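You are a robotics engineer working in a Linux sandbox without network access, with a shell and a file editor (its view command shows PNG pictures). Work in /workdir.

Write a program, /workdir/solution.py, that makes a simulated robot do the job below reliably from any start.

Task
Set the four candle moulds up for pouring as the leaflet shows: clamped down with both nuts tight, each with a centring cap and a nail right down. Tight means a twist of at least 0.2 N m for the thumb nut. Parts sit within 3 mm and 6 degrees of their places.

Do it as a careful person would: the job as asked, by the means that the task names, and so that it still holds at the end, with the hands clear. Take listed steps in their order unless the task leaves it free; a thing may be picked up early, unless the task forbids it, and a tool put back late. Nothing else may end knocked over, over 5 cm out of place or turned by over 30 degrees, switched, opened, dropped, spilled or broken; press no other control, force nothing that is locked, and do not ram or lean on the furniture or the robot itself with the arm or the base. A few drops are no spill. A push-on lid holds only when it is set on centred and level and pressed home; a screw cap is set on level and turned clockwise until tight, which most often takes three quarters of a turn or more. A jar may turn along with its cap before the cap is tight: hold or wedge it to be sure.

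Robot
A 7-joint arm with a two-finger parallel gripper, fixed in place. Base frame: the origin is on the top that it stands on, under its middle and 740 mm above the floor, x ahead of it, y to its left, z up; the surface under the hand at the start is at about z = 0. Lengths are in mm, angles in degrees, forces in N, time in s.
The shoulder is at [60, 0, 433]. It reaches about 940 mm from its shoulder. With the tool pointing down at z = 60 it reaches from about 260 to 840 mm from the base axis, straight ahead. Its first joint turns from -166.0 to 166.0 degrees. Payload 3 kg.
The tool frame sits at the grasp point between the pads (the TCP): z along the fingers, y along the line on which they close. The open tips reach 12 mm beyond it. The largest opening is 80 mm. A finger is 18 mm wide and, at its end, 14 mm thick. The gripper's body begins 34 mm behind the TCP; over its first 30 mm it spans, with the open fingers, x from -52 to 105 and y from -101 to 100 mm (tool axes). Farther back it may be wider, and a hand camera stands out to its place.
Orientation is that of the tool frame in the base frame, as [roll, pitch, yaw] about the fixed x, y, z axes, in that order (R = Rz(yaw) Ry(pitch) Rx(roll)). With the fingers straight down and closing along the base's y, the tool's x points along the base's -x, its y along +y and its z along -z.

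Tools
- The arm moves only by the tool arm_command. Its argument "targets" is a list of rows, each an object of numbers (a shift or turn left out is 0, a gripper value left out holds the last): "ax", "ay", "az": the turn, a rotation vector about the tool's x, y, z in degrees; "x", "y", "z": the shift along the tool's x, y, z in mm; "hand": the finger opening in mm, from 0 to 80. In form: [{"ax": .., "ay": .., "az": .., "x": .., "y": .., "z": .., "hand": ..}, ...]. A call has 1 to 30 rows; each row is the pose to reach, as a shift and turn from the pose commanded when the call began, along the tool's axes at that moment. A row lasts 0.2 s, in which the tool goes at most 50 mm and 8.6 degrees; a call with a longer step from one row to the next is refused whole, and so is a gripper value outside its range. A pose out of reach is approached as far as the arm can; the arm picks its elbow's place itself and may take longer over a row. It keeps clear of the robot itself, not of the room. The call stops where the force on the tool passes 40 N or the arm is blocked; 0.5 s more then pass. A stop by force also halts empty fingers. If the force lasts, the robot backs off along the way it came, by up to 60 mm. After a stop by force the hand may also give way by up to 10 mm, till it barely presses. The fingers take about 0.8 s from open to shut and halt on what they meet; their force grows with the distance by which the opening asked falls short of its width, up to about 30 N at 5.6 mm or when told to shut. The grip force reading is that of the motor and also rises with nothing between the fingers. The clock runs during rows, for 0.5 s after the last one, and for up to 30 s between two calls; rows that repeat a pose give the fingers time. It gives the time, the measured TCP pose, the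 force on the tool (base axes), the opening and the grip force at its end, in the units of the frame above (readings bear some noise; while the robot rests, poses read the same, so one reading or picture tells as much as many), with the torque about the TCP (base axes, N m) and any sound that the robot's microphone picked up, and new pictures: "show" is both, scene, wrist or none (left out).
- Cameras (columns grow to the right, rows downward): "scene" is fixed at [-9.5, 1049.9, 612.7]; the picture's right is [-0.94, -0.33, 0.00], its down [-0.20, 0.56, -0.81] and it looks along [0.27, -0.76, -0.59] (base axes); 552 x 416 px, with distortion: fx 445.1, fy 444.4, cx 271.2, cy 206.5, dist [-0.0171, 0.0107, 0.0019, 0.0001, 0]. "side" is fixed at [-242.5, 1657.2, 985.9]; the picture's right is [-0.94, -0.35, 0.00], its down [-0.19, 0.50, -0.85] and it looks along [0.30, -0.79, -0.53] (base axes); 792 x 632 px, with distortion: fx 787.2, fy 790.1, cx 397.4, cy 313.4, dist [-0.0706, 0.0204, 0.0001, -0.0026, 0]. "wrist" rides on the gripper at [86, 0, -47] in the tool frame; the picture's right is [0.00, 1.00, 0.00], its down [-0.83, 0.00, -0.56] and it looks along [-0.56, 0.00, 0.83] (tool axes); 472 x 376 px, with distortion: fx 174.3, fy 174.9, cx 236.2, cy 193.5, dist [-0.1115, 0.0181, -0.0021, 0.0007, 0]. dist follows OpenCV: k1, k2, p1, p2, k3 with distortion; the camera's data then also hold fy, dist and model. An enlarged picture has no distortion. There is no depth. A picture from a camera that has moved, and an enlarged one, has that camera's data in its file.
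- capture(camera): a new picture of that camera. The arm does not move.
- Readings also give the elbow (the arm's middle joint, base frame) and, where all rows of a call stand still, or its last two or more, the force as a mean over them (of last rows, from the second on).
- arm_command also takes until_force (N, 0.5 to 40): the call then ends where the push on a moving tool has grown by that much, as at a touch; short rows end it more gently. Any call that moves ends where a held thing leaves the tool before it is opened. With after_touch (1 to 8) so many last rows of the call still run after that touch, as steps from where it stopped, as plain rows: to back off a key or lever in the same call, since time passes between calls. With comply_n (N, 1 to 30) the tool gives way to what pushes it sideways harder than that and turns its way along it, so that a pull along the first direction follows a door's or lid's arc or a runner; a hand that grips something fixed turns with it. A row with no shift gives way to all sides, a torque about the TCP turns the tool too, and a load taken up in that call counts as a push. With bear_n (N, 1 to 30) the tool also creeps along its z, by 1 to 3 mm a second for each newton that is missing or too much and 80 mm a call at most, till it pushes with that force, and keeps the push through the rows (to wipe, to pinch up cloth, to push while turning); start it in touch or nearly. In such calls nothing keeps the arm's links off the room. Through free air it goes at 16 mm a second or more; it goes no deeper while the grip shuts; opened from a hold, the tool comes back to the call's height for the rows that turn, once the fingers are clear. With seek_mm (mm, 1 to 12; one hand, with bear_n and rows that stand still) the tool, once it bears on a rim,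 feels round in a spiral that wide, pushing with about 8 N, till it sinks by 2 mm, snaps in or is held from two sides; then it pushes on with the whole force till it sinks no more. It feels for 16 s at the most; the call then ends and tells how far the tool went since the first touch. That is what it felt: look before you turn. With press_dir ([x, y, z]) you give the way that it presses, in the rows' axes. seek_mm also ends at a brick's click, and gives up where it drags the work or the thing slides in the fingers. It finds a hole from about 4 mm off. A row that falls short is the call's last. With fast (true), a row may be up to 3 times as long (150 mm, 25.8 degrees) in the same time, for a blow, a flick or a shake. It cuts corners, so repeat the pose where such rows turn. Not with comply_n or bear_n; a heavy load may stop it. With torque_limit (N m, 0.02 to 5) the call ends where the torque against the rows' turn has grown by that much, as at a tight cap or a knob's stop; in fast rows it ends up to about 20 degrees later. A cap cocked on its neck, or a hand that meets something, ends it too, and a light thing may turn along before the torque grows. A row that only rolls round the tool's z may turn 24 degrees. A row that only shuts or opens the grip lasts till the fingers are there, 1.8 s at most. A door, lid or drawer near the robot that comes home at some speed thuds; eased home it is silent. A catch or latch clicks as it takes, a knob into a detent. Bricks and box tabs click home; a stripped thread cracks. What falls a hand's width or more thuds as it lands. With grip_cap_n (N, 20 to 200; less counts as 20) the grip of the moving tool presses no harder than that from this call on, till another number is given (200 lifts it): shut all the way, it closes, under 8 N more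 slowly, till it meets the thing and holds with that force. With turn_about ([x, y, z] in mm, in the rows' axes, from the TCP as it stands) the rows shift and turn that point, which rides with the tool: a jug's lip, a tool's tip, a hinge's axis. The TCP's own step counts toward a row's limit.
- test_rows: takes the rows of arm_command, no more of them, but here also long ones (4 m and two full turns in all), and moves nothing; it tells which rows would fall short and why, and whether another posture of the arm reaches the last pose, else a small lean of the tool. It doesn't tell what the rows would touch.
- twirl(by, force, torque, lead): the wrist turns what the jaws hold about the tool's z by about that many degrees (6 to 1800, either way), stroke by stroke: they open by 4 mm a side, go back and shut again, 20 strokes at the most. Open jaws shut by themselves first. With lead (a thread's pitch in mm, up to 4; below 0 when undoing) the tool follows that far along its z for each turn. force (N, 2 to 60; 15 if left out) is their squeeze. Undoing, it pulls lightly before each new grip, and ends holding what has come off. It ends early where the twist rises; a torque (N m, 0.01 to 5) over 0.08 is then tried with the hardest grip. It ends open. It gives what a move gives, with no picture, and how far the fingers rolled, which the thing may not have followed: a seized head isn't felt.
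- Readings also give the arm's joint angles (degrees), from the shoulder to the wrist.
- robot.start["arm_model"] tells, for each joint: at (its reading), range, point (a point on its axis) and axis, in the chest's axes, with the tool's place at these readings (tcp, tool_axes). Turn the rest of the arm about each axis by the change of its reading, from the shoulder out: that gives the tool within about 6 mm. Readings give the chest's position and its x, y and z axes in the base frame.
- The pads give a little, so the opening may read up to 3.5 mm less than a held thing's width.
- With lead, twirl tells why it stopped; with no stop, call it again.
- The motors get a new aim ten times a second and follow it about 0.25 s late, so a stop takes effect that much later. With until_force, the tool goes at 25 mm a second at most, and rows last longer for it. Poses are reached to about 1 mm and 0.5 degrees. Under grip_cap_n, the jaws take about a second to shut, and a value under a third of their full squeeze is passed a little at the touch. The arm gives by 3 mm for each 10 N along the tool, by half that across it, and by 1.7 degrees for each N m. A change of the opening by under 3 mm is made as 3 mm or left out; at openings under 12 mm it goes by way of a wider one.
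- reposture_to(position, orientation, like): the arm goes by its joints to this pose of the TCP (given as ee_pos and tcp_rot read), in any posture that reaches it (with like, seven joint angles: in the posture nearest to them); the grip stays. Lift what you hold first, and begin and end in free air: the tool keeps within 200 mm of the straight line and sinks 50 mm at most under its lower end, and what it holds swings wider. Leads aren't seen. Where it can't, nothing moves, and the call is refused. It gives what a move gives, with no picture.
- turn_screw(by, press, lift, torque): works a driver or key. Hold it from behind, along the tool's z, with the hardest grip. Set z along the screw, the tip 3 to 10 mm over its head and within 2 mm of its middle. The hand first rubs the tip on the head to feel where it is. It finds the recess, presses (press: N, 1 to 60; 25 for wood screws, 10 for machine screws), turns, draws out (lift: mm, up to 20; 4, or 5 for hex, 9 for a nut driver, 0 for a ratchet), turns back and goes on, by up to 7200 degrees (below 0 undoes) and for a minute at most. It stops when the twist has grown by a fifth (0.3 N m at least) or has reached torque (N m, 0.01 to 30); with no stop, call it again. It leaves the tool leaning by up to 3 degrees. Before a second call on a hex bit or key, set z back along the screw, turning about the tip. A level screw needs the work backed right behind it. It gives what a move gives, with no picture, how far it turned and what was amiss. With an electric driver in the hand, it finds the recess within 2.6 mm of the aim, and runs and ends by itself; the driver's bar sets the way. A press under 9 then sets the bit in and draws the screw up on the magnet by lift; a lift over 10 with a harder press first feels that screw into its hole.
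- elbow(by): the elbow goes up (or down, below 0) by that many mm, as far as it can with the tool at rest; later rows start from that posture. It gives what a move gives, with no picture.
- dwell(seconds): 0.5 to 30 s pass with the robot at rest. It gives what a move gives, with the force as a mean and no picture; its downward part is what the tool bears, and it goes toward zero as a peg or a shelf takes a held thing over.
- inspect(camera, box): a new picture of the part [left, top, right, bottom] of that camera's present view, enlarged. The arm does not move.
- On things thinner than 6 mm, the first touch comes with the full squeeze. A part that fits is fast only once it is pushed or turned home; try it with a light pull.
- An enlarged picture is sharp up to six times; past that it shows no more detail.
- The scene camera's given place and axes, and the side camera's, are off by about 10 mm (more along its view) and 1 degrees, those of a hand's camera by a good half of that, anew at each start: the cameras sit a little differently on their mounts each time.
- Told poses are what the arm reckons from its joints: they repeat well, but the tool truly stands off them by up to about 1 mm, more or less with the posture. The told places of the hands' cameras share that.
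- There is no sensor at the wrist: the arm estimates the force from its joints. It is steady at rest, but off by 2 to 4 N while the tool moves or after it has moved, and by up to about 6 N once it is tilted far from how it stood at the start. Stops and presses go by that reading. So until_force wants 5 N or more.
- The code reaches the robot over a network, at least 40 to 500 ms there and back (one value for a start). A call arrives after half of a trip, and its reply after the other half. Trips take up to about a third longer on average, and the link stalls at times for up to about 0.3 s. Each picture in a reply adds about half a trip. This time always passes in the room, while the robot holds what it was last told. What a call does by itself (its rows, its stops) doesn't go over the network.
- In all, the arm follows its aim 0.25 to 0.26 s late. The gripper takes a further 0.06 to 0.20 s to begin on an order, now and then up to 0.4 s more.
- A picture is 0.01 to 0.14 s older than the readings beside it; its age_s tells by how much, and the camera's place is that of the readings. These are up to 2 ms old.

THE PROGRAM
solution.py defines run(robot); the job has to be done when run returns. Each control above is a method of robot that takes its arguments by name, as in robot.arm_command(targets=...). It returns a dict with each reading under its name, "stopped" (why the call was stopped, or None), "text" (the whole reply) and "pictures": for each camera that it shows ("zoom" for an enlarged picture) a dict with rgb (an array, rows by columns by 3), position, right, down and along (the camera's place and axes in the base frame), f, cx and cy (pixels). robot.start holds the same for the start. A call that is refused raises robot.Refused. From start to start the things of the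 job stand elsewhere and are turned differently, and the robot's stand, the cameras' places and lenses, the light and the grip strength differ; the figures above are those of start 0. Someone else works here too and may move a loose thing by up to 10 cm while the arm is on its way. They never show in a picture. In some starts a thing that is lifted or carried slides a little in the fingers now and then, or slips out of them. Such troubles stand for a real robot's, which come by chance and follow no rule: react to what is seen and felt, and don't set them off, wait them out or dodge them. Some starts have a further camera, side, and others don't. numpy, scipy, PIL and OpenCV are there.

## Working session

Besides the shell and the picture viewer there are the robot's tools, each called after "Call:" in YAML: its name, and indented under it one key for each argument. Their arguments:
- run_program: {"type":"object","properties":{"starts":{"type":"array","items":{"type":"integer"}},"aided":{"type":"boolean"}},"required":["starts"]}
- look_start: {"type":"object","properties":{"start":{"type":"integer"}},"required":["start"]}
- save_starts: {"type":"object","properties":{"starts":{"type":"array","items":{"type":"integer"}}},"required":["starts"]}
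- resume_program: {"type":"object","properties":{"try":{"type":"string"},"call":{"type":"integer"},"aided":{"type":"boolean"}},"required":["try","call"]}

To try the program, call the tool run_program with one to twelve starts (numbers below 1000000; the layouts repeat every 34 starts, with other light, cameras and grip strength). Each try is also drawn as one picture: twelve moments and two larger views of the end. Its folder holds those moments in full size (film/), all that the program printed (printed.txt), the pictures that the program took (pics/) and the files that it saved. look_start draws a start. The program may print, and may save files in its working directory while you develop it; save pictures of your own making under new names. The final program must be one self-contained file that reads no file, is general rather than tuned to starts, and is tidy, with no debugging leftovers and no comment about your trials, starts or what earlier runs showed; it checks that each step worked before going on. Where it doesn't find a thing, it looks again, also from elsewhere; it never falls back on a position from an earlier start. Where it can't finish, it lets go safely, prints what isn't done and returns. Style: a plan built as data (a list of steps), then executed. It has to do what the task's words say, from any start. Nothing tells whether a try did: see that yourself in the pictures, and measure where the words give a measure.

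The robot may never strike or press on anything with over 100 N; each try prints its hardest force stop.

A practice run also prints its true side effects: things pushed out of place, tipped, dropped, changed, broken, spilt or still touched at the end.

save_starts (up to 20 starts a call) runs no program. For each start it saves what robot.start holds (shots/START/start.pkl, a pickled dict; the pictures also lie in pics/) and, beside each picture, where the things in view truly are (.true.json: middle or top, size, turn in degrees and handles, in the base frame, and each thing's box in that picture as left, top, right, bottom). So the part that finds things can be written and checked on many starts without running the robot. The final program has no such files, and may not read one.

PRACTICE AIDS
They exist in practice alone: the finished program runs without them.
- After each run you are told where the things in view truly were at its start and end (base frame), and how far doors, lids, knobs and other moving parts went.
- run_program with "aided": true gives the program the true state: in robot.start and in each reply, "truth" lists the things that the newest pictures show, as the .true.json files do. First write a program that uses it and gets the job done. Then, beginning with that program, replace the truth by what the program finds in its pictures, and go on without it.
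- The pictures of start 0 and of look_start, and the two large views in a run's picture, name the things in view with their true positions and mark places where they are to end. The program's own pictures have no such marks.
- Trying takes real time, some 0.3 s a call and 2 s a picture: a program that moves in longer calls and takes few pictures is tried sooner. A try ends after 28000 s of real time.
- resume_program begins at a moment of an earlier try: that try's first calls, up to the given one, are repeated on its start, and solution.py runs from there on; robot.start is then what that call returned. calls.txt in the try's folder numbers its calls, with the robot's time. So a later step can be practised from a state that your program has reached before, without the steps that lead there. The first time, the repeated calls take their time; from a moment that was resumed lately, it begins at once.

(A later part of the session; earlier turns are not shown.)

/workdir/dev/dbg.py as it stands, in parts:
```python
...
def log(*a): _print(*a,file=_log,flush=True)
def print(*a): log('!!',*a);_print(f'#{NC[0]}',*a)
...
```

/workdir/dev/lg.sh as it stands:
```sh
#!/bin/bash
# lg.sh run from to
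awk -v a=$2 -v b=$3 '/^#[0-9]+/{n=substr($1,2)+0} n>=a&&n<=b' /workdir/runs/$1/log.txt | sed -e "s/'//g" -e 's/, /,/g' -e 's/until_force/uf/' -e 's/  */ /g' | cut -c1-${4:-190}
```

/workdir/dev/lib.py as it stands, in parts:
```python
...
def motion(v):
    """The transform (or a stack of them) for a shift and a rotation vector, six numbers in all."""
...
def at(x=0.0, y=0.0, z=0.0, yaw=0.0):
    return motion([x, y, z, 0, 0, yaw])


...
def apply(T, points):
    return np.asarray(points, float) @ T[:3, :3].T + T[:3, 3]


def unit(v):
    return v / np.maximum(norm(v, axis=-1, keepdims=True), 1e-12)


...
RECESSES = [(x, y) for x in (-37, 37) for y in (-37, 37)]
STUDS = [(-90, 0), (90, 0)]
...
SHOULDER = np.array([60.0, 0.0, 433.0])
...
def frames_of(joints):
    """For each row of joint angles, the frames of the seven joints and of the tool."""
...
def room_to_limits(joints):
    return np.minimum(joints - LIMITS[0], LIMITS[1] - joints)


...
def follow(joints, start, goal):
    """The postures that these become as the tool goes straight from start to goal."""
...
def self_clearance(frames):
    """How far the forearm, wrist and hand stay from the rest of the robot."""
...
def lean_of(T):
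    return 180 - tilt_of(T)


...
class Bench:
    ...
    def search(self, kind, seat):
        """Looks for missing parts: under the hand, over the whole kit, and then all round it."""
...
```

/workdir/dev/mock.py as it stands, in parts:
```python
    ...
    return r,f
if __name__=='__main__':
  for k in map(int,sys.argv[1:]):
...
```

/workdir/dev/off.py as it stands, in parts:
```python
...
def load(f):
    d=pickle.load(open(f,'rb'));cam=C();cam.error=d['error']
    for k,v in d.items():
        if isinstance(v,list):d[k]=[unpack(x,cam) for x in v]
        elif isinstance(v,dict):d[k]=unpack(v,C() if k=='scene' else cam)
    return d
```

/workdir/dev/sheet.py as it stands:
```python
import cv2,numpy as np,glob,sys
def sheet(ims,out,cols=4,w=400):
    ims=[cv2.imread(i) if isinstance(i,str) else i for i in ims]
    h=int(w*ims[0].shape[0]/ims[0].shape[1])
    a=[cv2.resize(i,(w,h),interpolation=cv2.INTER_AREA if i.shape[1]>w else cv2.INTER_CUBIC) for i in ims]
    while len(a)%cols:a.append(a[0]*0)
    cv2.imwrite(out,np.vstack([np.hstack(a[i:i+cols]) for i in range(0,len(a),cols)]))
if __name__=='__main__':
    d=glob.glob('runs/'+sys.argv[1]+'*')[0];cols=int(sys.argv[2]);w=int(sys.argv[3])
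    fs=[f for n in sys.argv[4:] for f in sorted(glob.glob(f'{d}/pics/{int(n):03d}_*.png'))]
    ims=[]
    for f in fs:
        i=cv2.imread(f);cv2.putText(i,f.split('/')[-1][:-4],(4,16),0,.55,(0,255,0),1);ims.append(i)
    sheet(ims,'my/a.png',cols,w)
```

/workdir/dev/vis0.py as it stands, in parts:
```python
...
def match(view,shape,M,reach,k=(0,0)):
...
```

```bash
cd /workdir && head -60 runs/016_start12/log.txt | cut -c1-220; python3 - <<'E'
import json
t=json.load(open('shots/12/pics/000_scene.true.json'))['things']
for x in t: print(x['name'],x['centre'],x.get('yaw'),x.get('tilt'))
E
```

```text
== find the parts #0
#1 arm_c {'to': [0, 0, -36, 0, 0, 0]} t 1.0 [381.6, 399.9, 329.4] F [1.5, 0.6, -1.1] w 80.0 0.1    
   sightings PLATE 3s 0.82 [254 259] 92; 0.43 [412 511] 86; 0.33 [301  44] 0;
#3 repos {'dq': 0} t 5.9 [234.9, 249.5, 327.9] F [-0.7, 1.1, -0.9] w 80.0 0.1 [24, -42, 36, 168, 30, 52, 97]   
#6 repos {'dq': 2} t 9.4 [275.8, 286.6, 330.1] F [0.2, 0.8, -0.2] w 80.0 0.1 [55, -16, -2, 150, 0, 61, 0]   
#9 repos {'dq': 0} t 13.2 [302.3, 303.1, 327.5] F [0.7, -0.9, -1.0] w 80.0 0.0 [62, -19, -11, 156, -6, 43, -113]   
   sightings PLATE 1s 0.36 [235 257] 92; 0.26 [246 257] 91; 0.15 [232 323] 93;
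   cal [ 3.3   3.03 -2.75  0.04 -1.45  0.86] [246.3 255.5   0.    0.    0.   91.5] [0.92 0.28 0.23]
!! find the parts: the cooling plate isn't where it seemed to be
#12 arm_c {'to': [1, 0, -2, 0, 0, 0]} t 15.7 [302.0, 303.0, 330.0] F [0.9, -0.8, -1.5] w 80.0 0.1    
   sightings PLATE 3s 0.76 [255 258] 92; 0.45 [417 508] 88; 0.34 [308  31] 2;
#14 repos {'dq': 2} t 21.7 [198.8, 323.8, 303.6] F [2.8, 1.4, 0.2] w 80.0 0.1 [138, -39, -68, 152, -48, 70, -188]   
#17 repos {'dq': 0} t 27.3 [275.5, 286.5, 329.7] F [0.2, 1.3, -0.5] w 80.0 0.1 [50, -16, 4, 150, 1, 61, -1]   
#20 repos {'dq': 0} t 31.1 [302.2, 303.1, 328.0] F [-0.1, 2.3, 0.2] w 80.0 0.0 [62, -19, -11, 156, -5, 43, -113]   
   sightings PLATE 1s 0.35 [250 257] 93; 0.32 [236 255] 92; 0.18 [253 193] 93;
   cal [ 6.21  2.78 -3.33 -0.09 -2.51  1.64] [245.3 254.1   0.    0.    0.   90.2] [0.81 0.36 0.35]
   sightings RACK 9s 0.66 [331 513] -94; 0.41 [602 268] 177; 0.40 [281   2] 88;
   sightings BOARD 3s 0.75 [332 513] 85; 0.65 [369 255] -2; 0.59 [285   3] 88;
   sightings LEAFLET 0s 0.90 [558 246] -91; 0.60 [552 139] -92; 0.51 [547 355] -87;
#23 repos {'dq': 5} t 47.9 [233.2, 255.6, 154.2] F [-0.7, 1.7, -1.2] w 80.0 0.1 [117, 12, -47, 166, 56, 11, -159]   
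#25 repos {'dq': 3} t 51.9 [253.0, 263.9, 154.1] F [1.0, 0.6, -0.4] w 80.0 0.0 [118, 15, -49, 163, 57, 13, -41]   
#27 repos {'dq': 1} t 55.9 [250.3, 242.6, 153.8] F [2.3, -0.3, -1.2] w 80.0 0.0 [121, 14, -53, 165, 62, 13, 74]   
#29 repos {'dq': 1} t 58.2 [304.7, 516.6, 261.8] F [0.5, 0.5, -1.8] w 80.0 0.0 [77, 18, -12, 122, 6, 40, 68]   
#35 repos {'dq': 0} t 63.2 [349.5, 492.5, 261.8] F [1.1, 0.4, 0.5] w 80.0 0.1 [48, 18, 12, 122, -6, 40, -69]   
#41 repos {'dq': 2} t 66.4 [319.8, 104.1, 240.1] F [1.5, 2.5, 0.0] w 80.0 0.0 [34, -10, -3, 162, -24, 55, -21]   
#47 repos {'dq': 0} t 69.6 [322.6, -98.6, 240.7] F [1.1, -3.4, -1.3] w 80.0 0.2 [-11, -11, -20, 162, 19, 54, 25]   
   cal [-4.72  1.17 -2.3  -0.23 -0.43 -0.21] [242.2 253.6   0.    0.    0.   93. ] [0.79 0.91 0.82 0.9  0.88 0.9  0.84 0.71 0.76 0.8 ]
   cand clamp plate #52 16 1 41s 0.93 [382 513  25] 0; 0.00 [205 474  22] 0;
   cand mould #52 16 1 9s 0.87 [383  89  43] 0; 0.83 [288  87  43] 0; 0.81 [290   5  43] 0; 0.81 [385   7  43] 0; 0.00 [292 -78  40] 1;
   cand cap #52 16 1 18s 0.89 [292 -77  20] 0; 0.85 [195   2  20] 0; 0.84 [197 -80  20] 0; 0.83 [193  84  20] 0; 0.00 [382  89  19] 5;
   cand nail #52 16 0 1s 0.00 [287 579  63] 0; 0.00 [282 541  56] 2; 0.00 [278 493  57] 0; 0.00 [275 446  57] 0;
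   cand nail #52 16 6 80s 0.72 [276 585  59] 0; 0.39 [ 353 -185   16] 46; 0.38 [415 627   0] 84; 0.00 [282 541  56] 2; 0.00 [278 493  57] 0;
#53 repos {'dq': 4} t 102.4 [444.1, 143.0, 275.6] F [1.2, -0.6, -1.4] w 80.0 0.2 [22, -3, -4, 146, 9, 49, 63]   
#54 repos {'dq': 1} t 104.7 [284.9, 579.5, 217.7] F [0.9, 0.6, -1.7] w 80.0 0.0 [76, 30, -7, 111, 5, 40, 96]   
#56 repos {'dq': 0} t 107.8 [280.5, 594.5, 217.7] F [2.1, 1.6, -1.1] w 80.0 0.1 [60, 31, 11, 108, -8, 41, 5]   
#58 repos {'dq': 0} t 111.2 [266.2, 586.7, 218.0] F [0.1, 0.2, -0.4] w 80.0 0.1 [59, 30, 12, 111, -10, 40, -92]   
   cand nail #59 3 6 3s 0.73 [276 585  59] 0; 0.14 [277 582  16] 87;
   cand nut #59 16 1 7s 0.87 [214 433  17] 0; 0.76 [237 569  17] 1; 0.30 [283   4  17] 0; 0.00 [194 -73  18] 2; 0.00 [189  78  13] 3;
== fit mould 1 #59
   grasp mould [383.  89.  43.] tilt 0 24 17s ('lean 0', [0.0, 0.0, 65.5, -180.0, 0.0, -150.0], 44.5, 0.0, '1.4')
#60 repos {'dq': 3} t 141.1 [383.0, 88.4, 140.2] F [1.0, 0.7, -1.2] w 80.0 0.1 [45, 14, -18, 162, 45, 6, -48]   
#61 arm_c {'to': [0, 0, 0, 0, 0, 0, 58]} t 142.3 [383.1, 88.6, 140.1] F [1.0, 0.7, -1.1] w 58.0 0.1    
   sight #62 0.01 [ 3.3 -1.8 -0.1  0.3  0.2  0. ] [386.2  87.4   9.1   0.5   0.1  -0. ]
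#63 arm_c {'to': [0, 0, 0, 0, 0, 0, 80]} t 143.8 [383.1, 88.6, 140.1] F [1.0, 0.6, -1.1] w 80.0 0.0    
#64 repos {'dq': 2} t 148.1 [184.4, 318.2, 303.7] F [0.7, 0.3, -0.1] w 80.0 0.0 [139, -42, -67, 153, -49, 72, -187]   
#68 repos {'dq': 0} t 153.9 [263.2, 282.5, 330.2] F [0.9, 0.7, -0.8] w 80.0 0.0 [44, -18, 10, 151, 3, 61, -3]   
#72 repos {'dq': 1} t 157.9 [289.9, 299.5, 328.2] F [0.9, 0.1, -2.1] w 80.0 0.0 [71, -22, -20, 157, -10, 44, -110]   
   sightings PLATE 2s 0.84 [242 254] 93; 0.35 [246 180] 93; 0.35 [238 328] 93;
   sightings RACK 2s 0.62 [330 512] -94; 0.21 [285 514] -94; 0.21 [409 509] -91;
   sightings BOARD 3s 0.67 [283   3] 89; 0.47 [285 -79] 89; 0.33 [281  85] 89;
!! fit mould 1: the mould isn't where it was
#76 repos {'dq': 1} t 171.0 [264.5, 307.2, 262.3] F [0.4, 0.4, -1.1] w 80.0 0.1 [42, -12, 15, 162, 6, 30, 69]   
#81 repos {'dq': 4} t 175.4 [304.8, 277.0, 262.1] F [0.3, 0.4, -1.5] w 80.0 0.0 [122, -54, -82, 155, -66, 61, -28]   
   cand mould #85 8 1 5s 0.00 [283 218  41] 1; 0.00 [199 296  38] 1; 0.00 [203 234  40] 2; 0.00 [346 479  44] 4; 0.00 [258 299  41] 2;
   cand mould #85 8 4 24s 0.30 [416 485  42] 89; 0.00 [283 218  41] 1; 0.00 [196 290  38] 11; 0.00 [208 225  31] 14;
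#86 repos {'dq': 1} t 208.8 [282.3, 241.9, 260.6] F [1.5, -0.3, -0.1] w 80.0 0.1 [42, -15, 2, 163, 20, 41, 43]   
#91 repos {'dq': 2} t 212.6 [219.1, 287.9, 260.1] F [1.9, 0.5, -1.0] w 80.0 0.0 [113, -22, -51, 161, -40, 49, -28]   
   cand mould #95 8 1 5s 0.81 [347  73  43] 0; 0.00 [278 220  39] 1; 0.00 [288  86  43] 0; 0.00 [212 219  38] 1; 0.00 [275 283  41] 0;
   grasp mould [385.   7.  43.] tilt 0 24 18s ('lean 7', [0.4, 0.0, 66.5, 180.0, -8.0, 180.0], 44.5, 0.0, '1.5')
#96 repos {'dq': 0} t 239.2 [385.2, 6.1, 140.7] F [0.5, -0.3, 0.4] w 80.0 0.0 [46, 14, -36, 161, 32, 18, -23]   
cooling plate [242.0, 253.0, 43.0] -87.0 0
single mould [288.0, 86.0, 43.0] -89.0 0
centring cap [193.0, 84.0, 21.0] -89.0 0
long nail [277.0, 584.0, 59.0] -92.0 1
single mould [290.0, 4.0, 43.0] -89.0 0
centring cap [195.0, 2.0, 21.0] -89.0 0
long nail [275.0, 539.0, 59.0] -92.0 1
single mould [383.0, 89.0, 43.0] -89.0 0
centring cap [197.0, -80.0, 21.0] -89.0 0
long nail [274.0, 494.0, 59.0] -92.0 1
single mould [385.0, 7.0, 43.0] -89.0 0
centring cap [292.0, -78.0, 21.0] -89.0 0
long nail [272.0, 449.0, 59.0] -92.0 1
clamp plate [382.0, 513.0, 25.0] -92.0 0
thumb nut [237.0, 568.0, 17.0] 115.0 0
thumb nut [214.0, 433.0, 17.0] -37.0 0
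```

View /workdir/runs/016_start12/d0059_exam.jpg

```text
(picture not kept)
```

```bash
cd /workdir && sed -n '420,436p' runs/016_start12/calls.txt | cut -c1-400; ls runs/016_start12 | grep -v jpg; grep -c REFUSED runs/01[0-6]*/log.txt; grep -c 'repos {' runs/01[0-6]*/log.txt; grep -h REFUSED runs/*/log.txt | sed 's/\[.*//; s/^#[0-9]* //' | sort | uniq -c
```

```text
420 1267.4 s reposture_to
421 1270.4 s reposture_to
422 1271.8 s reposture_to
423 1272.0 s inspect
424 1274.5 s arm_command
425 1274.6 s inspect
426 1276.3 s arm_command
427 1278.3 s arm_command
428 1279.5 s arm_command
429 1280.8 s arm_command
430 1281.0 s inspect
431 1282.6 s arm_command
432 1287.1 s reposture_to
433 1289.6 s reposture_to
434 1289.8 s inspect
435 1289.9 s inspect
436 1290.1 s inspect
calls.txt
film
film.png
log.txt
pics
printed.txt
solution.py
states.pkl
runs/010_start20/log.txt:0
runs/010_start21/log.txt:0
runs/010_start27/log.txt:0
runs/010_start6/log.txt:0
runs/011_start0/log.txt:0
runs/011_start1/log.txt:0
runs/012_start0/log.txt:22
runs/012_start1/log.txt:1
runs/013_start0/log.txt:0
runs/014_start0/log.txt:0
runs/014_start1/log.txt:3
runs/015_start0/log.txt:10
runs/015_start1/log.txt:3
runs/016_start11/log.txt:21
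runs/016_start12/log.txt:19
runs/016_start17/log.txt:5
runs/016_start2/log.txt:0
runs/016_start3/log.txt:0
runs/016_start6/log.txt:17
runs/010_start20/log.txt:10
runs/010_start21/log.txt:10
runs/010_start27/log.txt:10
runs/010_start6/log.txt:10
runs/011_start0/log.txt:34
runs/011_start1/log.txt:28
runs/012_start0/log.txt:113
runs/012_start1/log.txt:41
runs/013_start0/log.txt:4
runs/014_start0/log.txt:15
runs/014_start1/log.txt:78
runs/015_start0/log.txt:79
runs/015_start1/log.txt:71
runs/016_start11/log.txt:39
runs/016_start12/log.txt:588
runs/016_start17/log.txt:24
runs/016_start2/log.txt:0
runs/016_start3/log.txt:24
runs/016_start6/log.txt:105
    101 REFUSED reposture_to it found no way there; nothing moved 
```

```bash
cd /workdir && grep -n '!!\|^==' runs/016_start11/log.txt | cut -c1-150; dev/lg.sh 016_start11 60 135 200 | grep -v 'sight\|let_go'
```

```text
1:== find the parts #0
27:== fit mould 1 #43
56:== fit mould 2 #68
71:!! fit mould 2: the arm fell short: stopped in row 7: the arm was blocked (arm near the robot's body); the commanded pose is now the measured one
74:!! fit mould 2: the arm fell short: the arm was blocked (arm near the robot's body); the commanded pose is now the measured one
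77:!! fit mould 2: the arm fell short: the arm was blocked (arm near the robot's body); the commanded pose is now the measured one
80:!! fit mould 2: the arm fell short: the arm was blocked (arm near the robot's body); the commanded pose is now the measured one
83:!! fit mould 2: the arm fell short: the arm was blocked (arm near the robot's body); the commanded pose is now the measured one
85:!! fit mould 2: the arm fell short: the arm was blocked (arm near the robot's body); the commanded pose is now the measured one
107:!! fit mould 2: the hand met something on its way down
128:!! fit mould 2: the hand met something on its way down
129:== let go #141
134:!! let go: the mould isn't seen where it was let go
136:!! Not done: fit mould 2, fit mould 3, fit mould 4, check the moulds, make room round the plate, fit clamp plate, fit nut 1, fit nut 2, run nut 2 
#61 arm_c {uf: 9,to: [0,0,13,0,0,0]} t 148.6 [300.2,121.4,92.0] F [-2.5,0.7,-1.3] w 44.5 20.1 
#62 arm_c {uf: 7,to: [0,0,19,0,0,0]} t 150.4 [299.8,121.6,86.2] F [-3.8,1.0,1.3] w 44.5 20.4 stopped in row 5: touch 
#63 arm_c {to: [0,0,-6,0,0,0]} t 151.5 [299.9,121.5,91.9] F [-2.7,0.7,-0.7] w 44.5 20.1 
#64 arm_c {uf: 9,to: [0,0,0,0,0,0]} t 152.6 [300.0,121.6,91.4] F [-2.8,0.5,0.1] w 44.5 19.7 
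#65 arm_c {uf: 7,to: [0,0,19,0,0,0]} t 155.2 [300.0,121.7,75.5] F [-2.5,1.8,3.6] w 44.5 20.6 stopped in row 8: touch 
#66 arm_c {to: [0,0,0,0,0,0,54]} t 156.7 [300.1,121.7,75.4] F [-2.6,1.7,2.1] w 54.6 0.1 
#67 arm_c {to: [0,0,-45,0,0,0]} t 158.2 [300.3,121.6,121.1] F [-3.3,0.1,-1.3] w 54.6 0.0 
== fit mould 2 #68
 grasp mould [ 377. -108. 43.] tilt 0 24 12s (lean 0,[-0.0,-0.0,65.5,180.0,0.0,15.0],44.5,0.0,2.1)
#69 arm_c {to: [0,0,-20,0,0,0]} t 171.6 [300.4,121.3,141.1] F [-2.3,-0.9,0.0] w 54.6 0.1 
#70 repos {dq: 1} t 174.8 [373.4,4.1,145.6] F [-1.2,-1.0,1.2] w 54.6 0.0 [28,12,-11,164,68,1,90] 
#71 repos {dq: 1} t 176.5 [376.9,-108.9,140.3] F [-1.7,0.2,0.6] w 54.6 0.1 [31,17,-36,160,60,12,98] 
#72 arm_c {to: [0,0,0,0,0,0,58]} t 177.8 [376.9,-108.8,140.2] F [-1.3,0.5,0.5] w 57.4 0.1 
#74 arm_c {uf: 9,to: [0,0,66,0,0,0]} t 182.2 [377.1,-108.0,74.7] F [-0.3,0.1,1.3] w 57.4 0.1 
#75 arm_c {to: [0,0,0,0,0,0,0]} t 184.1 [377.0,-108.1,74.9] F [-1.3,0.5,2.3] w 44.5 20.4 
#76 arm_c {to: [0,0,-119,0,0,0]} t 186.4 [377.0,-107.9,193.2] F [-2.8,-0.9,-1.1] w 44.5 19.8 
#77 REFUSED reposture_to it found no way there; nothing moved [ 108.07 11.43 -84.3 163.14 -143.39 -19.31 -11. ]
#78 repos {dq: 4} t 190.6 [422.2,78.2,206.0] F [-0.3,0.5,1.1] w 44.5 20.0 [98,11,-90,165,-50,-1,51] 
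#79 REFUSED reposture_to it found no way there; nothing moved [ 108.07 11.43 -84.3 163.14 -143.39 -19.31 -11. ]
#80 REFUSED reposture_to it found no way there; nothing moved [103.14 11.37 -87.25 164.22 -96.74 -10.35 19.85]
#81 arm_c {to: [78,92,-27,-10,-7,-84]} t 194.1 [384.4,110.0,200.9] F [-1.3,-0.4,1.2] w 44.5 19.7 stopped in row 7: the arm was blocked (arm near the robots body) 
!! fit mould 2: the arm fell short: stopped in row 7: the arm was blocked (arm near the robots body); the commanded pose is now the measured one
#82 REFUSED reposture_to it found no way there; nothing moved [ 108.45 11.71 -84.9 163.29 -142.58 -19.43 3. ]
#83 repos {dq: 26} t 196.2 [384.3,109.8,200.6] F [-1.1,-0.7,0.9] w 44.5 20.8 [83,0,-76,163,-90,5,52] the arm was blocked (arm near the robots body) 
!! fit mould 2: the arm fell short: the arm was blocked (arm near the robots body); the commanded pose is now the measured one
#84 REFUSED reposture_to it found no way there; nothing moved [ 108.45 11.71 -84.9 163.29 -142.58 -19.43 3. ]
#85 repos {dq: 26} t 198.3 [384.2,109.7,200.5] F [-1.7,-0.4,0.9] w 44.5 20.2 [83,0,-76,163,-90,4,52] the arm was blocked (arm near the robots body) 
!! fit mould 2: the arm fell short: the arm was blocked (arm near the robots body); the commanded pose is now the measured one
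#86 REFUSED reposture_to it found no way there; nothing moved [ 108.45 11.71 -84.9 163.29 -142.58 -19.43 3. ]
#87 repos {dq: 26} t 200.3 [384.3,109.9,200.5] F [-1.7,-0.4,0.8] w 44.5 19.4 [83,0,-76,163,-90,4,52] the arm was blocked (arm near the robots body) 
!! fit mould 2: the arm fell short: the arm was blocked (arm near the robots body); the commanded pose is now the measured one
#88 REFUSED reposture_to it found no way there; nothing moved [ 108.45 11.71 -84.9 163.29 -142.58 -19.43 3. ]
#89 repos {dq: 26} t 202.4 [384.3,109.8,200.5] F [-1.6,-0.3,0.8] w 44.5 19.9 [83,0,-76,163,-90,4,52] the arm was blocked (arm near the robots body) 
!! fit mould 2: the arm fell short: the arm was blocked (arm near the robots body); the commanded pose is now the measured one
#90 repos {dq: 52} t 204.1 [384.3,109.9,200.5] F [-1.6,-0.4,0.8] w 44.5 20.2 [83,0,-76,163,-90,4,52] the arm was blocked (arm near the robots body) 
!! fit mould 2: the arm fell short: the arm was blocked (arm near the robots body); the commanded pose is now the measured one
#91 REFUSED reposture_to it found no way there; nothing moved [ 108.45 11.71 -84.9 163.29 -142.58 -19.43 3. ]
#92 repos {dq: 1} t 206.8 [306.3,147.7,190.7] F [-0.6,1.7,-0.2] w 44.5 20.1 [96,6,-82,163,-115,-8,26] 
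#93 repos {dq: 0} t 208.5 [224.6,121.7,193.5] F [0.2,0.6,-1.0] w 44.5 20.1 [108,12,-84,163,-143,-20,3] 
#95 arm_c {uf: 9,to: [0,0,88,0,0,0]} t 211.3 [224.8,121.0,170.0] F [-0.3,0.3,-0.4] w 44.5 20.1 stopped in row 6: the arm was blocked (arm near the robots body) 
#96 arm_c {to: [0,0,-24,0,0,0]} t 212.6 [224.5,121.1,194.4] F [-0.2,-0.8,-0.3] w 44.5 20.2 
#97 REFUSED reposture_to it found no way there; nothing moved [ 129.89 -76.24 -71.66 157.07 -65.07 98.99 -169. ]
#98 REFUSED reposture_to it found no way there; nothing moved [ 119.34 -32.17 -78.18 160.04 -104.28 39.6 -82.3 ]
#99 REFUSED reposture_to it found no way there; nothing moved [ 114.07 -10.14 -81.44 161.52 -123.89 9.9 -38.95]
#100 arm_c {to: [34,-141,-20,15,21,-26]} t 217.9 [294.4,248.4,214.9] F [-1.1,-1.0,-0.4] w 44.5 20.4 
#101 REFUSED reposture_to it found no way there; nothing moved [ 119.34 -32.17 -78.18 160.04 -104.28 39.6 -82.3 ]
#102 arm_c {to: [61,-49,-17,-6,8,-21]} t 220.7 [332.2,300.3,261.2] F [-1.5,2.5,1.0] w 44.5 19.6 
#103 REFUSED reposture_to it found no way there; nothing moved [ 129.89 -76.24 -71.66 157.07 -65.07 98.99 -169. ]
#104 repos {dq: 4} t 224.8 [356.4,369.4,295.0] F [-0.7,2.6,-1.7] w 44.5 20.2 [132,-23,-80,150,-104,41,-89] 
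#105 repos {dq: 4} t 227.9 [245.9,236.8,303.8] F [-1.1,-0.5,-1.4] w 44.5 19.7 [128,-72,-71,157,-63,95,-171] 
#109 repos {dq: 0} t 234.6 [290.3,181.0,329.4] F [-1.0,-2.5,-0.3] w 44.5 20.4 [19,-30,20,161,10,63,-9] 
#113 repos {dq: 4} t 239.8 [308.8,194.3,327.1] F [-2.0,-0.7,1.3] w 44.5 20.0 [101,-70,-66,162,-61,79,-72] 
!! fit mould 2: the hand met something on its way down
#117 REFUSED reposture_to it found no way there; nothing moved [ 107.71 10.64 -83.91 163.02 -144.79 -18.97 -25. ]
#118 repos {dq: 3} t 251.9 [350.5,255.5,261.3] F [-2.0,-0.8,-0.7] w 44.5 19.8 [102,-26,-72,162,-102,26,-48] 
#119 REFUSED reposture_to it found no way there; nothing moved [ 107.71 10.64 -83.91 163.02 -144.79 -18.97 -25. ]
#120 repos {dq: 0} t 254.0 [292.3,221.5,211.1] F [-0.7,-0.3,-0.3] w 44.5 19.9 [105,-8,-78,163,-124,4,-36] 
#121 repos {dq: 1} t 255.6 [224.9,120.7,194.3] F [-0.8,-2.2,0.1] w 44.5 20.2 [108,11,-83,163,-146,-19,-24] 
#123 arm_c {uf: 9,to: [0,0,89,0,0,0]} t 258.6 [225.4,121.5,166.2] F [-1.0,-0.1,0.0] w 44.5 19.8 stopped in row 7: the arm was blocked (arm near the robots body) 
#124 arm_c {to: [0,0,-28,0,0,0]} t 259.9 [225.0,120.7,194.2] F [-0.6,-1.7,-0.6] w 44.5 20.0 
#125 REFUSED reposture_to it found no way there; nothing moved [ 129.84 -76.23 -71.66 157.08 -65.06 98.98 -169. ]
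#126 REFUSED reposture_to it found no way there; nothing moved [ 118.52 -33.02 -77.23 159.89 -105.78 40.04 -95.85]
#127 REFUSED reposture_to it found no way there; nothing moved [ 112.86 -11.41 -80.01 161.3 -126.14 10.57 -59.27]
#128 arm_c {to: [102,-108,-24,5,26,-19]} t 265.3 [296.0,252.0,218.6] F [-2.8,0.7,-1.2] w 44.5 20.2 
#129 repos {dq: 4} t 268.3 [335.8,302.9,267.5] F [-2.0,0.7,-1.0] w 44.5 20.4 [117,-29,-75,160,-105,36,-94] 
#130 repos {dq: 4} t 271.2 [245.6,236.7,303.5] F [0.4,1.5,0.0] w 44.5 20.3 [128,-72,-71,158,-63,95,-170] 
#134 repos {dq: 0} t 277.9 [290.3,180.8,329.5] F [0.2,-1.4,1.3] w 44.5 20.0 [19,-30,20,161,10,63,-9] 
```

```bash
cd /workdir && export OMP_NUM_THREADS=1 OPENBLAS_NUM_THREADS=1 && cat dev/off.py && cat > dev/mine.py <<'E'
from off import *
import re,glob
def rows():
    for f in sorted(glob.glob('runs/01[2-9]*/log.txt')+glob.glob('runs/0[2-9]*/log.txt')):
        q=None;exact=False;w=80
        for l in open(f):
            m=re.match(r'#(\d+) (\w+)',l)
            if not m:continue
            if m[2]=='REFUSED':
                if '[' not in l: continue
                g=np.array(l[l.index('[')+1:l.index(']')].split(),float)
                if q is not None:yield f.split('/')[1],int(m[1]),q,g,False,exact,gf,0
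            else:
                t1=float(re.search(r' t ([\d.]+)',l)[1])
                gf=float(re.search(r' w [-\d.]+ ([-\d.]+)',l)[1])
                j=re.search(r' w [-\d.]+ [-\d.]+ \[([^\]]*)\]',l)
                if j and j[1].count(',')==6:
                    g=np.array(j[1].split(','),float)
                    if m[2]=='repos' and q is not None and 'blocked' not in l:yield f.split('/')[1],int(m[1]),q,g,True,exact,gf,t1-t0
                    q,exact=g,True
                elif q is not None:
                    to=np.array(re.search(r"'to': \[([^\]]*)\]",l)[1].split(','),float)[:6]
                    p=np.array(re.search(r" t [\d.]+ \[([^\]]*)\]",l)[1].split(','),float)
                    T=frames_of(q)[0,7];G=T@motion(to);G[:3,3]=p
                    if norm(to)>2:exact=False
                    q=follow(q,T,G)[0]
                    if norm(to[3:])>10:q=None
                t0=t1
if __name__=='__main__':
    R=list(rows());print(len(R))
    out=[]
    for run,n,a,b,ok,ex,gf,dt in R:
        F=frames_of(np.linspace(a,b,40));P=F[:,7,:3,3]
        d=P-P[0];u=unit(P[-1]-P[0]);s=np.clip(d@u,0,norm(P[-1]-P[0]));dev=norm(d-s[:,None]*u,axis=1).max()
        lean=np.array([lean_of(T) for T in F[:,7]])
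        out.append((ok,self_clearance(F).min(),dev,min(P[0,2],P[-1,2])-P[:,2].min(),lean.max()-max(lean[0],lean[-1]),P[:,2].min(),gf,abs(a-b).max(),room_to_limits(np.array([a,b])).min()))
        if not ok:print(run,n,ex*1,a.round().astype(int),b.round().astype(int),np.round(out[-1][1:]).astype(int))
    o=np.array(out,float);k=o[o[:,0]>0]
    print(np.percentile(k[:,1:],[0,1,5,50,95,99,100],axis=0).round())
E
python3 dev/mine.py | sed 's/  */ /g'
```

```text
import sys,pickle,json,time,glob;sys.path.insert(0,'/workdir/dev')
from lib import *
from sheet import sheet
np.set_printoptions(precision=2,suppress=True,linewidth=200)
I=np.eye(4)
def show(T): return np.r_[T[:3,3],Rotation.from_matrix(T[:3,:3]).as_euler('xyz',degrees=True)]
def draw(view,group,others=(),S=2):
    im=cv2.resize(view.rgb[:,:,::-1],None,fx=S,fy=S,interpolation=cv2.INTER_CUBIC)
    if group:
        for u in view.project(view.edges_of(group,others)[0])[0]: cv2.circle(im,tuple(int(v) for v in ((u+.5)*S-.5)*8),8,(0,255,0),-1,cv2.LINE_AA,3)
    return im
class C: error=np.eye(4)
def unpack(d,cam,opening=80):
    M=d['matrix'];T=d['told']
    return View(dict(rgb=d['rgb'],f=M[0,0],fy=M[1,1],cx=M[0,2]+.5,cy=M[1,2]+.5,position=T[:3,3],right=T[:3,0],down=T[:3,1],along=T[:3,2]),cam,[Body(Shape(30,*gripper(opening)),d['hand'])])
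def load(f):
    d=pickle.load(open(f,'rb'));cam=C();cam.error=d['error']
    for k,v in d.items():
        if isinstance(v,list):d[k]=[unpack(x,cam) for x in v]
        elif isinstance(v,dict):d[k]=unpack(v,C() if k=='scene' else cam)
    return d
1251
012_start0 113 0 [-14 25 49 158 106 -20 105] [ 54 6 1 165 61 3 73] [ 53 26 2 0 132 30 68 9]
012_start0 373 0 [ 20 31 38 157 108 -15 99] [119 11 -35 168 51 -1 11] [49 45 2 0 93 30 99 6]
012_start0 391 0 [ 4 32 33 156 137 -12 80] [ 76 13 -19 169 60 3 93] [50 54 5 0 91 30 77 5]
012_start0 409 0 [ -7 38 25 152 141 -23 43] [ 20 19 41 138 11 42 -135] [ 40 164 26 7 70 29 178 10]
012_start0 410 0 [ -7 38 25 152 141 -23 43] [ 6 29 33 145 76 9 -46] [40 62 26 0 70 29 89 10]
012_start0 411 0 [ -7 38 25 152 141 -23 43] [ -1 34 30 148 108 -7 -1] [40 17 1 0 70 29 44 10]
012_start0 412 0 [ -7 38 25 152 141 -23 43] [ 20 19 41 138 11 42 -135] [ 40 164 26 7 70 29 178 10]
012_start0 413 0 [ -7 38 25 152 141 -23 43] [ 6 29 33 145 76 9 -46] [40 62 26 0 70 29 89 10]
012_start0 414 0 [ -7 38 25 152 141 -23 43] [ -1 34 30 148 108 -7 -1] [40 17 1 0 70 29 44 10]
012_start0 415 0 [ -7 38 25 152 141 -23 43] [ 20 19 41 138 11 42 -135] [ 40 164 26 7 70 29 178 10]
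012_start0 416 0 [ -7 38 25 152 141 -23 43] [ 6 29 33 145 76 9 -46] [40 62 26 0 70 29 89 10]
012_start0 417 0 [ -7 38 25 152 141 -23 43] [ -1 34 30 148 108 -7 -1] [40 17 1 0 70 29 44 10]
012_start0 418 0 [ -7 38 25 152 141 -23 43] [ 20 19 41 138 11 42 -135] [ 40 164 26 7 70 29 178 10]
012_start0 419 0 [ -7 38 25 152 141 -23 43] [ 6 29 33 145 76 9 -46] [40 62 26 0 70 29 89 10]
012_start0 420 0 [ -7 38 25 152 141 -23 43] [ -1 34 30 148 108 -7 -1] [40 17 1 0 70 29 44 10]
012_start0 421 0 [ -7 38 25 152 141 -23 43] [ 20 19 41 138 11 42 -135] [ 40 164 26 7 70 29 178 10]
012_start0 422 0 [ -7 38 25 152 141 -23 43] [ 6 29 33 145 76 9 -46] [40 62 26 0 70 29 89 10]
012_start0 423 0 [ -7 38 25 152 141 -23 43] [ -1 34 30 148 108 -7 -1] [40 17 1 0 70 29 44 10]
012_start0 424 0 [ -7 38 25 152 141 -23 43] [ 20 19 41 138 11 42 -135] [ 40 164 26 7 70 29 178 10]
012_start0 425 0 [ -7 38 25 152 141 -23 43] [ 6 29 33 145 76 9 -46] [40 62 26 0 70 29 89 10]
012_start0 426 0 [ -7 38 25 152 141 -23 43] [ -1 34 30 148 108 -7 -1] [40 17 1 0 70 29 44 10]
012_start0 428 1 [ 35 30 3 163 109 -13 51] [ 77 45 -30 154 57 1 69] [29 16 2 0 64 30 52 11]
012_start1 100 0 [-60 23 44 158 107 -17 58] [ 11 8 -10 162 41 5 97] [ 53 37 2 1 133 38 71 12]
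014_start1 151 0 [ 32 27 -76 154 -124 -32 -91] [ 19 -6 -32 167 -60 5 -35] [ 47 34 13 0 182 39 64 1]
014_start1 153 1 [ 19 7 -47 158 -101 -11 -54] [ 19 -6 -32 167 -60 5 -35] [ 53 11 0 2 203 39 42 7]
014_start1 424 0 [-82 20 47 156 124 -18 53] [-17 12 3 160 66 0 43] [ 53 32 6 0 146 39 66 14]
015_start0 80 0 [ 11 -8 33 174 22 13 -78] [ 81 1 -39 159 -61 3 41] [ 53 8 0 0 194 30 119 0]
015_start0 100 0 [ 8 -11 20 179 19 12 -24] [ 50 1 -4 151 -24 14 25] [ 53 15 0 0 194 30 49 -5]
015_start0 101 0 [ 8 -11 20 179 19 12 -24] [ 64 11 -37 152 -78 -7 69] [ 53 16 0 0 194 30 97 -5]
015_start0 250 0 [-39 17 59 165 109 -15 75] [ 31 10 8 161 62 2 57] [ 53 24 8 0 144 30 70 9]
015_start0 270 1 [ 44 12 26 164 106 -12 28] [112 17 -32 160 46 3 13] [ 47 18 9 0 145 30 68 10]
015_start0 288 0 [-21 26 57 159 142 -22 75] [ 2 -24 42 166 28 32 115] [ 29 82 5 3 149 30 114 4]
015_start0 289 0 [-21 26 57 159 142 -22 75] [-10 1 49 163 86 5 94] [ 53 33 5 0 149 30 56 11]
015_start0 293 1 [ 2 -25 42 167 28 32 115] [108 27 -40 146 13 10 67] [ 27 38 2 0 152 30 106 4]
015_start0 312 1 [-13 26 28 155 158 -30 24] [ 0 -22 37 165 59 37 -19] [ 39 123 9 1 152 30 99 3]
015_start0 313 1 [-13 26 28 155 158 -30 24] [ -6 2 33 160 108 3 3] [ 39 42 9 0 152 30 50 3]
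015_start1 97 0 [-85 19 65 152 136 -26 22] [-47 6 50 160 84 -4 45] [ 53 30 5 0 190 38 52 7]
015_start1 243 0 [-83 20 48 157 122 -17 55] [-15 12 2 160 68 -1 41] [ 53 28 7 0 146 40 68 14]
015_start1 262 1 [ -21 12 41 163 115 -10 -124] [ 62 11 -35 164 45 9 -47] [ 53 22 8 1 145 39 83 10]
016_start11 50 0 [ 56 -4 -62 166 -10 16 135] [ 95 -20 -78 160 141 -30 -1] [ 47 76 0 23 194 20 151 -16]
016_start11 52 1 [ 94 7 -79 160 105 3 39] [ 95 -20 -78 160 141 -30 -1] [ 47 8 0 0 213 21 40 3]
016_start11 55 1 [ 96 -20 -78 160 140 -30 0] [-21 16 58 151 144 -24 9] [ 49 61 0 16 193 20 136 3]
016_start11 77 0 [ 48 -7 -75 167 -26 16 160] [ 108 11 -84 163 -143 -19 -11] [ 9 108 3 14 191 20 171 -41]
016_start11 79 1 [ 98 11 -90 165 -50 -1 51] [ 108 11 -84 163 -143 -19 -11] [ 11 58 3 0 191 20 93 9]
016_start11 80 1 [ 98 11 -90 165 -50 -1 51] [103 11 -87 164 -97 -10 20] [ 11 15 0 0 194 20 47 9]
016_start11 84 1 [ 83 0 -76 163 -90 5 52] [ 108 12 -85 163 -143 -19 3] [ 20 33 4 0 189 21 53 11]
016_start11 86 1 [ 83 0 -76 163 -90 4 52] [ 108 12 -85 163 -143 -19 3] [ 20 33 4 0 190 20 53 11]
016_start11 88 1 [ 83 0 -76 163 -90 4 52] [ 108 12 -85 163 -143 -19 3] [ 20 33 4 0 190 19 53 11]
016_start11 91 1 [ 83 0 -76 163 -90 4 52] [ 108 12 -85 163 -143 -19 3] [ 20 33 4 0 190 20 53 11]
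016_start11 97 0 [ 107 11 -83 163 -145 -20 5] [ 130 -76 -72 157 -65 99 -169] [ 39 117 2 19 192 20 174 11]
016_start11 98 0 [ 107 11 -83 163 -145 -20 5] [ 119 -32 -78 160 -104 40 -82] [ 37 26 2 0 192 20 88 11]
016_start11 99 0 [ 107 11 -83 163 -145 -20 5] [ 114 -10 -81 162 -124 10 -39] [ 39 9 2 0 192 20 44 11]
016_start11 117 1 [101 -70 -66 162 -61 79 -72] [ 108 11 -84 163 -145 -19 -25] [ 24 100 2 28 192 20 98 11]
016_start11 119 1 [ 102 -26 -72 162 -102 26 -48] [ 108 11 -84 163 -145 -19 -25] [ 28 32 2 0 192 20 45 11]
016_start11 125 0 [ 107 11 -82 162 -148 -19 -22] [ 130 -76 -72 157 -65 99 -169] [ 39 120 2 20 193 20 147 12]
016_start11 126 0 [ 107 11 -82 162 -148 -19 -22] [ 119 -33 -77 160 -106 40 -96] [ 39 29 2 0 193 20 74 12]
016_start11 127 0 [ 107 11 -82 162 -148 -19 -22] [ 113 -11 -80 161 -126 11 -59] [ 39 10 2 0 192 20 37 12]
016_start12 139 1 [-34 12 64 155 149 -22 60] [ 86 2 -32 162 3 16 -57] [ 53 109 6 15 188 31 146 11]
016_start12 140 1 [-34 12 64 155 149 -22 60] [ 26 7 16 159 76 -3 2] [ 53 40 5 0 188 31 73 11]
016_start12 159 0 [ -64 16 78 160 136 -23 -150] [ 1 -8 72 169 30 16 -185] [ 53 112 2 15 191 31 106 5]
016_start12 160 0 [ -64 16 78 160 136 -23 -150] [ -28 1 69 163 89 -2 -176] [ 53 31 3 0 191 31 46 10]
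016_start12 185 1 [ 60 26 -42 152 -143 -29 -34] [ 19 1 5 165 -25 11 -163] [ 53 73 10 0 146 31 129 4]
016_start12 186 1 [ 60 26 -42 152 -143 -29 -34] [ 39 13 -19 158 -84 -9 -98] [ 53 26 9 0 147 31 64 4]
016_start12 189 1 [ 38 14 -18 158 -88 -9 -94] [ 19 1 5 165 -25 11 -163] [ 53 22 0 1 158 31 69 9]
016_start12 402 0 [-43 19 33 162 141 -21 26] [-30 7 53 168 85 1 -63] [ 39 43 5 0 150 31 89 6]
016_start12 422 1 [ 44 16 -21 160 -142 -21 -14] [ 61 -40 -22 166 -4 61 -133] [ 52 144 0 13 161 31 138 8]
016_start12 423 1 [ 44 16 -21 160 -142 -21 -14] [ 52 -12 -21 163 -73 20 -73] [ 52 43 0 0 161 31 69 11]
016_start12 424 1 [ 44 16 -21 160 -142 -21 -14] [ 48 2 -21 162 -108 0 -44] [ 52 13 0 0 161 31 34 12]
016_start12 1204 0 [ 68 24 0 121 -2 36 -32] [ 125 15 -78 153 -146 -28 31] [ 53 60 9 30 209 31 144 5]
016_start12 1206 1 [ 92 19 -34 137 -76 5 0] [ 125 15 -78 153 -146 -28 31] [ 53 16 11 0 206 32 70 5]
016_start17 51 1 [ 51 5 -41 165 54 -2 78] [-45 14 84 153 149 -29 -15] [ 53 23 11 3 187 43 125 4]
016_start17 52 1 [ 51 5 -41 165 54 -2 78] [ 3 10 22 159 102 -15 32] [ 53 3 0 2 187 43 63 9]
016_start17 93 0 [ 48 -1 -54 166 -4 14 86] [ 116 11 -85 163 -145 -19 -9] [ 14 112 5 14 189 42 141 8]
016_start17 95 1 [ 75 4 -62 164 -76 -1 41] [ 116 11 -85 163 -145 -19 -9] [ 19 39 6 0 187 42 69 10]
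016_start17 96 1 [ 75 4 -62 164 -76 -1 41] [ 95 8 -73 164 -111 -10 16] [ 19 10 0 0 188 42 35 10]
016_start6 57 1 [ 6 -6 26 170 43 -1 -48] [ -2 21 56 146 140 -27 -135] [ 53 23 2 3 192 31 97 4]
016_start6 76 0 [ 56 -1 -57 165 -2 16 -31] [ 110 15 -65 155 -142 -23 -3] [ 52 131 2 18 191 31 141 9]
016_start6 78 1 [ 79 7 -57 160 -73 -3 -16] [ 110 15 -65 155 -142 -23 -3] [ 53 44 3 0 190 32 69 10]
016_start6 96 0 [ 75 21 -70 154 -131 -27 -34] [ 90 0 -37 164 1 16 -67] [ 53 82 6 17 188 31 132 6]
016_start6 97 0 [ 75 21 -70 154 -131 -27 -34] [ 80 9 -50 158 -69 -5 -46] [ 53 12 6 0 188 31 62 6]
016_start6 116 0 [ -54 17 66 154 139 -25 -157] [ 22 -6 46 170 17 14 -157] [ 53 121 3 14 190 31 122 4]
016_start6 117 0 [ -54 17 66 154 139 -25 -157] [ -18 6 58 163 77 -5 -156] [ 53 38 4 0 190 31 62 8]
016_start6 360 1 [-59 44 75 150 142 -30 -70] [ 9 -8 20 140 22 53 -15] [ 53 147 39 8 150 30 120 3]
016_start6 361 1 [-59 44 75 150 142 -30 -70] [-25 18 48 145 82 12 -43] [ 53 55 38 0 151 30 60 3]
016_start6 382 0 [ 47 24 -53 161 -142 -22 -58] [ -51 -9 83 161 -159 -30 -3] [ 31 28 0 5 155 31 135 3]
016_start6 384 1 [ 1 7 12 161 -151 -26 -31] [ -51 -9 83 161 -159 -30 -3] [ 31 21 0 0 206 32 71 3]
016_start6 387 1 [ -53 -10 83 162 -157 -30 -6] [ -28 37 69 159 -54 34 -101] [ 29 80 0 5 154 31 103 3]
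016_start6 388 1 [ -53 -10 83 162 -157 -30 -6] [ -41 13 76 160 -106 2 -53] [ 29 12 0 0 214 31 51 3]
016_start6 391 1 [ -39 13 74 160 -108 1 -51] [ -28 37 69 159 -54 34 -101] [ 40 26 0 0 154 31 54 14]
016_start6 409 0 [ 62 30 9 110 -8 41 -14] [ 95 17 -60 145 -149 -30 55] [ 53 100 11 32 207 31 141 3]
016_start6 411 1 [ 77 23 -24 128 -79 5 20] [ 95 17 -60 145 -149 -30 55] [ 53 14 11 0 207 31 70 3]
016_start6 430 1 [ 90 15 -32 140 -71 7 67] [ 126 15 -81 154 -146 -27 91] [ 53 21 11 0 207 31 75 6]
[[-13. 0. 0. 0. 61. 0. 1. -41.]
 [ 21. 0. 0. 0. 88. 0. 3. 2.]
 [ 40. 0. 0. 0. 127. 0. 10. 4.]
 [ 53. 11. 0. 0. 166. 0. 62. 15.]
 [ 53. 98. 10. 8. 325. 39. 164. 47.]
 [ 53. 149. 29. 28. 352. 39. 220. 54.]
 [ 53. 224. 96. 44. 361. 43. 249. 63.]]
```

```bash
cd /workdir && export OMP_NUM_THREADS=1 OPENBLAS_NUM_THREADS=1 && cat > dev/y1.py <<'E'
from off import *
for k in range(34):
    s=pickle.load(open(f'shots/{k}/start.pkl','rb'));t=json.load(open(f'shots/{k}/pics/000_scene.true.json'))['things']
    P=[x for x in t if x['name']=='cooling plate'][0];T=at(*P['centre'][:2],0,P['yaw'])
    r=lambda pts:int(min(norm((np.array(p)-SHOULDER)[:2]) for p in pts))
    R=lambda pts:int(max(norm((np.array(p)-SHOULDER)[:2]) for p in pts))
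    o=[r(apply(T,[(*c,0) for c in STUDS])),r(apply(T,[(*c,0) for c in RECESSES]))]+[r([x['centre'] for x in t if x['name']==n] or [(999,0,0)]) for n in('single mould','centring cap','long nail','thumb nut')]
    q=np.array(s['joint angles'])
    print(k,np.round(s['ee_pos']).astype(int),q.round().astype(int),int(self_clearance(frames_of(q))[0]),'plate',P['centre'][:2],P['yaw'],o,R([x['centre'] for x in t]))
E
python3 dev/y1.py | sed 's/  */ /g; s/\.0//g'
```

```text
0 [507 237 343] [ 27 0 1 133 0 47 28] 52 plate [257, 368] -98 [334, 370, 269, 139, 592, 594] 720
1 [ 541 -144 248] [-27 10 10 137 -3 33 -14] 52 plate [436, 89] -133 [315, 335, 273, 163, 569, 527] 695
2 [-88 324 345] [ 54 -52 61 156 49 66 77] -38 plate [244, 261] -98 [242, 269, 259, 164, 501, 455] 625
3 [482 174 285] [ 22 -2 0 145 0 37 22] 52 plate [271, 260] -14 [307, 286, 252, 157, 501, 482] 627
4 [135 435 330] [ 78 -10 3 146 1 44 80] 52 plate [242, 352] -83 [325, 344, 264, 148, 584, 583] 710
5 [468 128 277] [ 28 -5 -11 151 -2 34 19] 52 plate [424, 76] -134 [301, 320, 278, 179, 564, 523] 687
6 [269 332 298] [ 56 -14 2 156 1 38 57] 52 plate [239, 245] -91 [235, 252, 255, 160, 501, 471] 625
7 [136 401 338] [ 78 -16 2 151 1 45 79] 52 plate [244, 265] -84 [261, 270, 243, 149, 509, 448] 631
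8 [486 277 320] [ 33 2 0 134 0 44 33] 52 plate [243, 304] -88 [283, 303, 259, 163, 546, 486] 672
9 [448 334 339] [ 40 1 1 132 0 47 41] 52 plate [260, 210] -90 [233, 237, 259, 165, 462, 459] 586
10 [-58 534 248] [127 17 -24 128 12 37 94] -2 plate [252, 272] -88 [266, 281, 254, 160, 501, 498] 625
11 [113 529 264] [ 84 12 0 131 0 37 84] 52 plate [262, 158] -90 [213, 204, 244, 149, 412, 358] 532
12 [382 400 294] [ 51 6 0 134 0 40 51] 52 plate [242, 253] -87 [247, 259, 230, 135, 496, 459] 623
13 [227 469 340] [ 70 -2 0 135 0 46 70] 52 plate [264, 294] -93 [285, 307, 258, 146, 546, 515] 672
14 [ 424 -132 352] [ -4 -22 -16 154 -8 48 -14] 52 plate [264, -195] 173 [216, 230, 264, 170, 452, 431] 573
15 [ 59 514 322] [ 90 3 0 133 0 44 90] 52 plate [247, 265] -80 [268, 272, 235, 140, 501, 490] 625
16 [158 423 275] [ 73 -4 4 150 0 34 76] 52 plate [253, 263] -96 [252, 275, 255, 160, 501, 459] 625
17 [289 411 295] [ 61 -1 0 142 0 39 61] 52 plate [250, 169] -98 [194, 202, 250, 156, 412, 404] 532
18 [ 5 397 246] [ 64 -5 35 156 6 28 94] 52 plate [239, 264] -82 [259, 266, 255, 160, 501, 489] 625
19 [185 407 336] [ 72 -13 1 148 0 44 73] 52 plate [260, 260] -90 [262, 276, 255, 160, 501, 500] 625
20 [480 75 329] [ 8 -12 2 149 1 43 10] 52 plate [394, -16] -129 [290, 282, 252, 165, 472, 407] 591
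21 [355 430 282] [ 55 8 0 133 0 39 56] 52 plate [257, 261] -89 [262, 275, 222, 127, 513, 489] 677
22 [-51 407 319] [ 58 -17 48 150 18 43 92] -7 plate [247, 257] -102 [238, 269, 244, 149, 496, 450] 620
23 [423 352 284] [ 43 6 1 136 0 39 44] 52 plate [245, 257] -92 [246, 265, 267, 160, 501, 456] 625
24 [ 12 402 274] [ 55 -11 44 154 13 34 87] 42 plate [256, 262] -100 [250, 277, 256, 161, 501, 498] 625
25 [ 93 471 268] [ 85 3 1 143 0 34 86] 52 plate [242, 202] -81 [226, 219, 257, 163, 456, 440] 578
26 [489 -70 325] [ 12 -11 -21 147 -6 43 -5] 52 plate [415, 81] -133 [294, 312, 265, 170, 560, 561] 686
27 [203 395 255] [ 68 -3 2 152 0 30 70] 52 plate [262, 264] -82 [276, 280, 255, 160, 501, 460] 625
28 [534 -78 258] [-47 7 37 141 -8 34 -4] 52 plate [373, 10] -133 [257, 260, 258, 164, 471, 439] 593
29 [264 407 295] [ 61 -3 3 145 0 38 63] 52 plate [250, 364] -93 [330, 362, 264, 147, 602, 604] 730
30 [168 456 348] [ 73 -7 4 140 1 47 76] 52 plate [260, 356] -96 [327, 360, 273, 161, 606, 587] 733
31 [ 52 411 347] [ 62 -19 30 150 13 47 81] 52 plate [276, 197] 97 [251, 240, 257, 163, 449, 405] 572
32 [ 264 -450 327] [-65 -1 -1 136 0 44 -66] 52 plate [224, -243] 177 [249, 241, 303, 225, 439, 428] 560
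33 [448 147 268] [ 18 -6 3 153 0 32 20] 52 plate [269, -244] 91 [258, 269, 273, 174, 455, 412] 575
```

```bash
cd /workdir && python3 - <<'E'
import cv2,numpy as np,os
ims=[]
for k in (2,11):
    f=f'shots/{k}/pics/000_side.png'
    if not os.path.exists(f): f=f'shots/{k}/pics/000_scene.png'
    im=cv2.imread(f);ims.append(cv2.resize(im,(790,600),interpolation=cv2.INTER_CUBIC))
cv2.imwrite('my/s2_11.png',np.hstack(ims))
E
```

```text
(no output)
```

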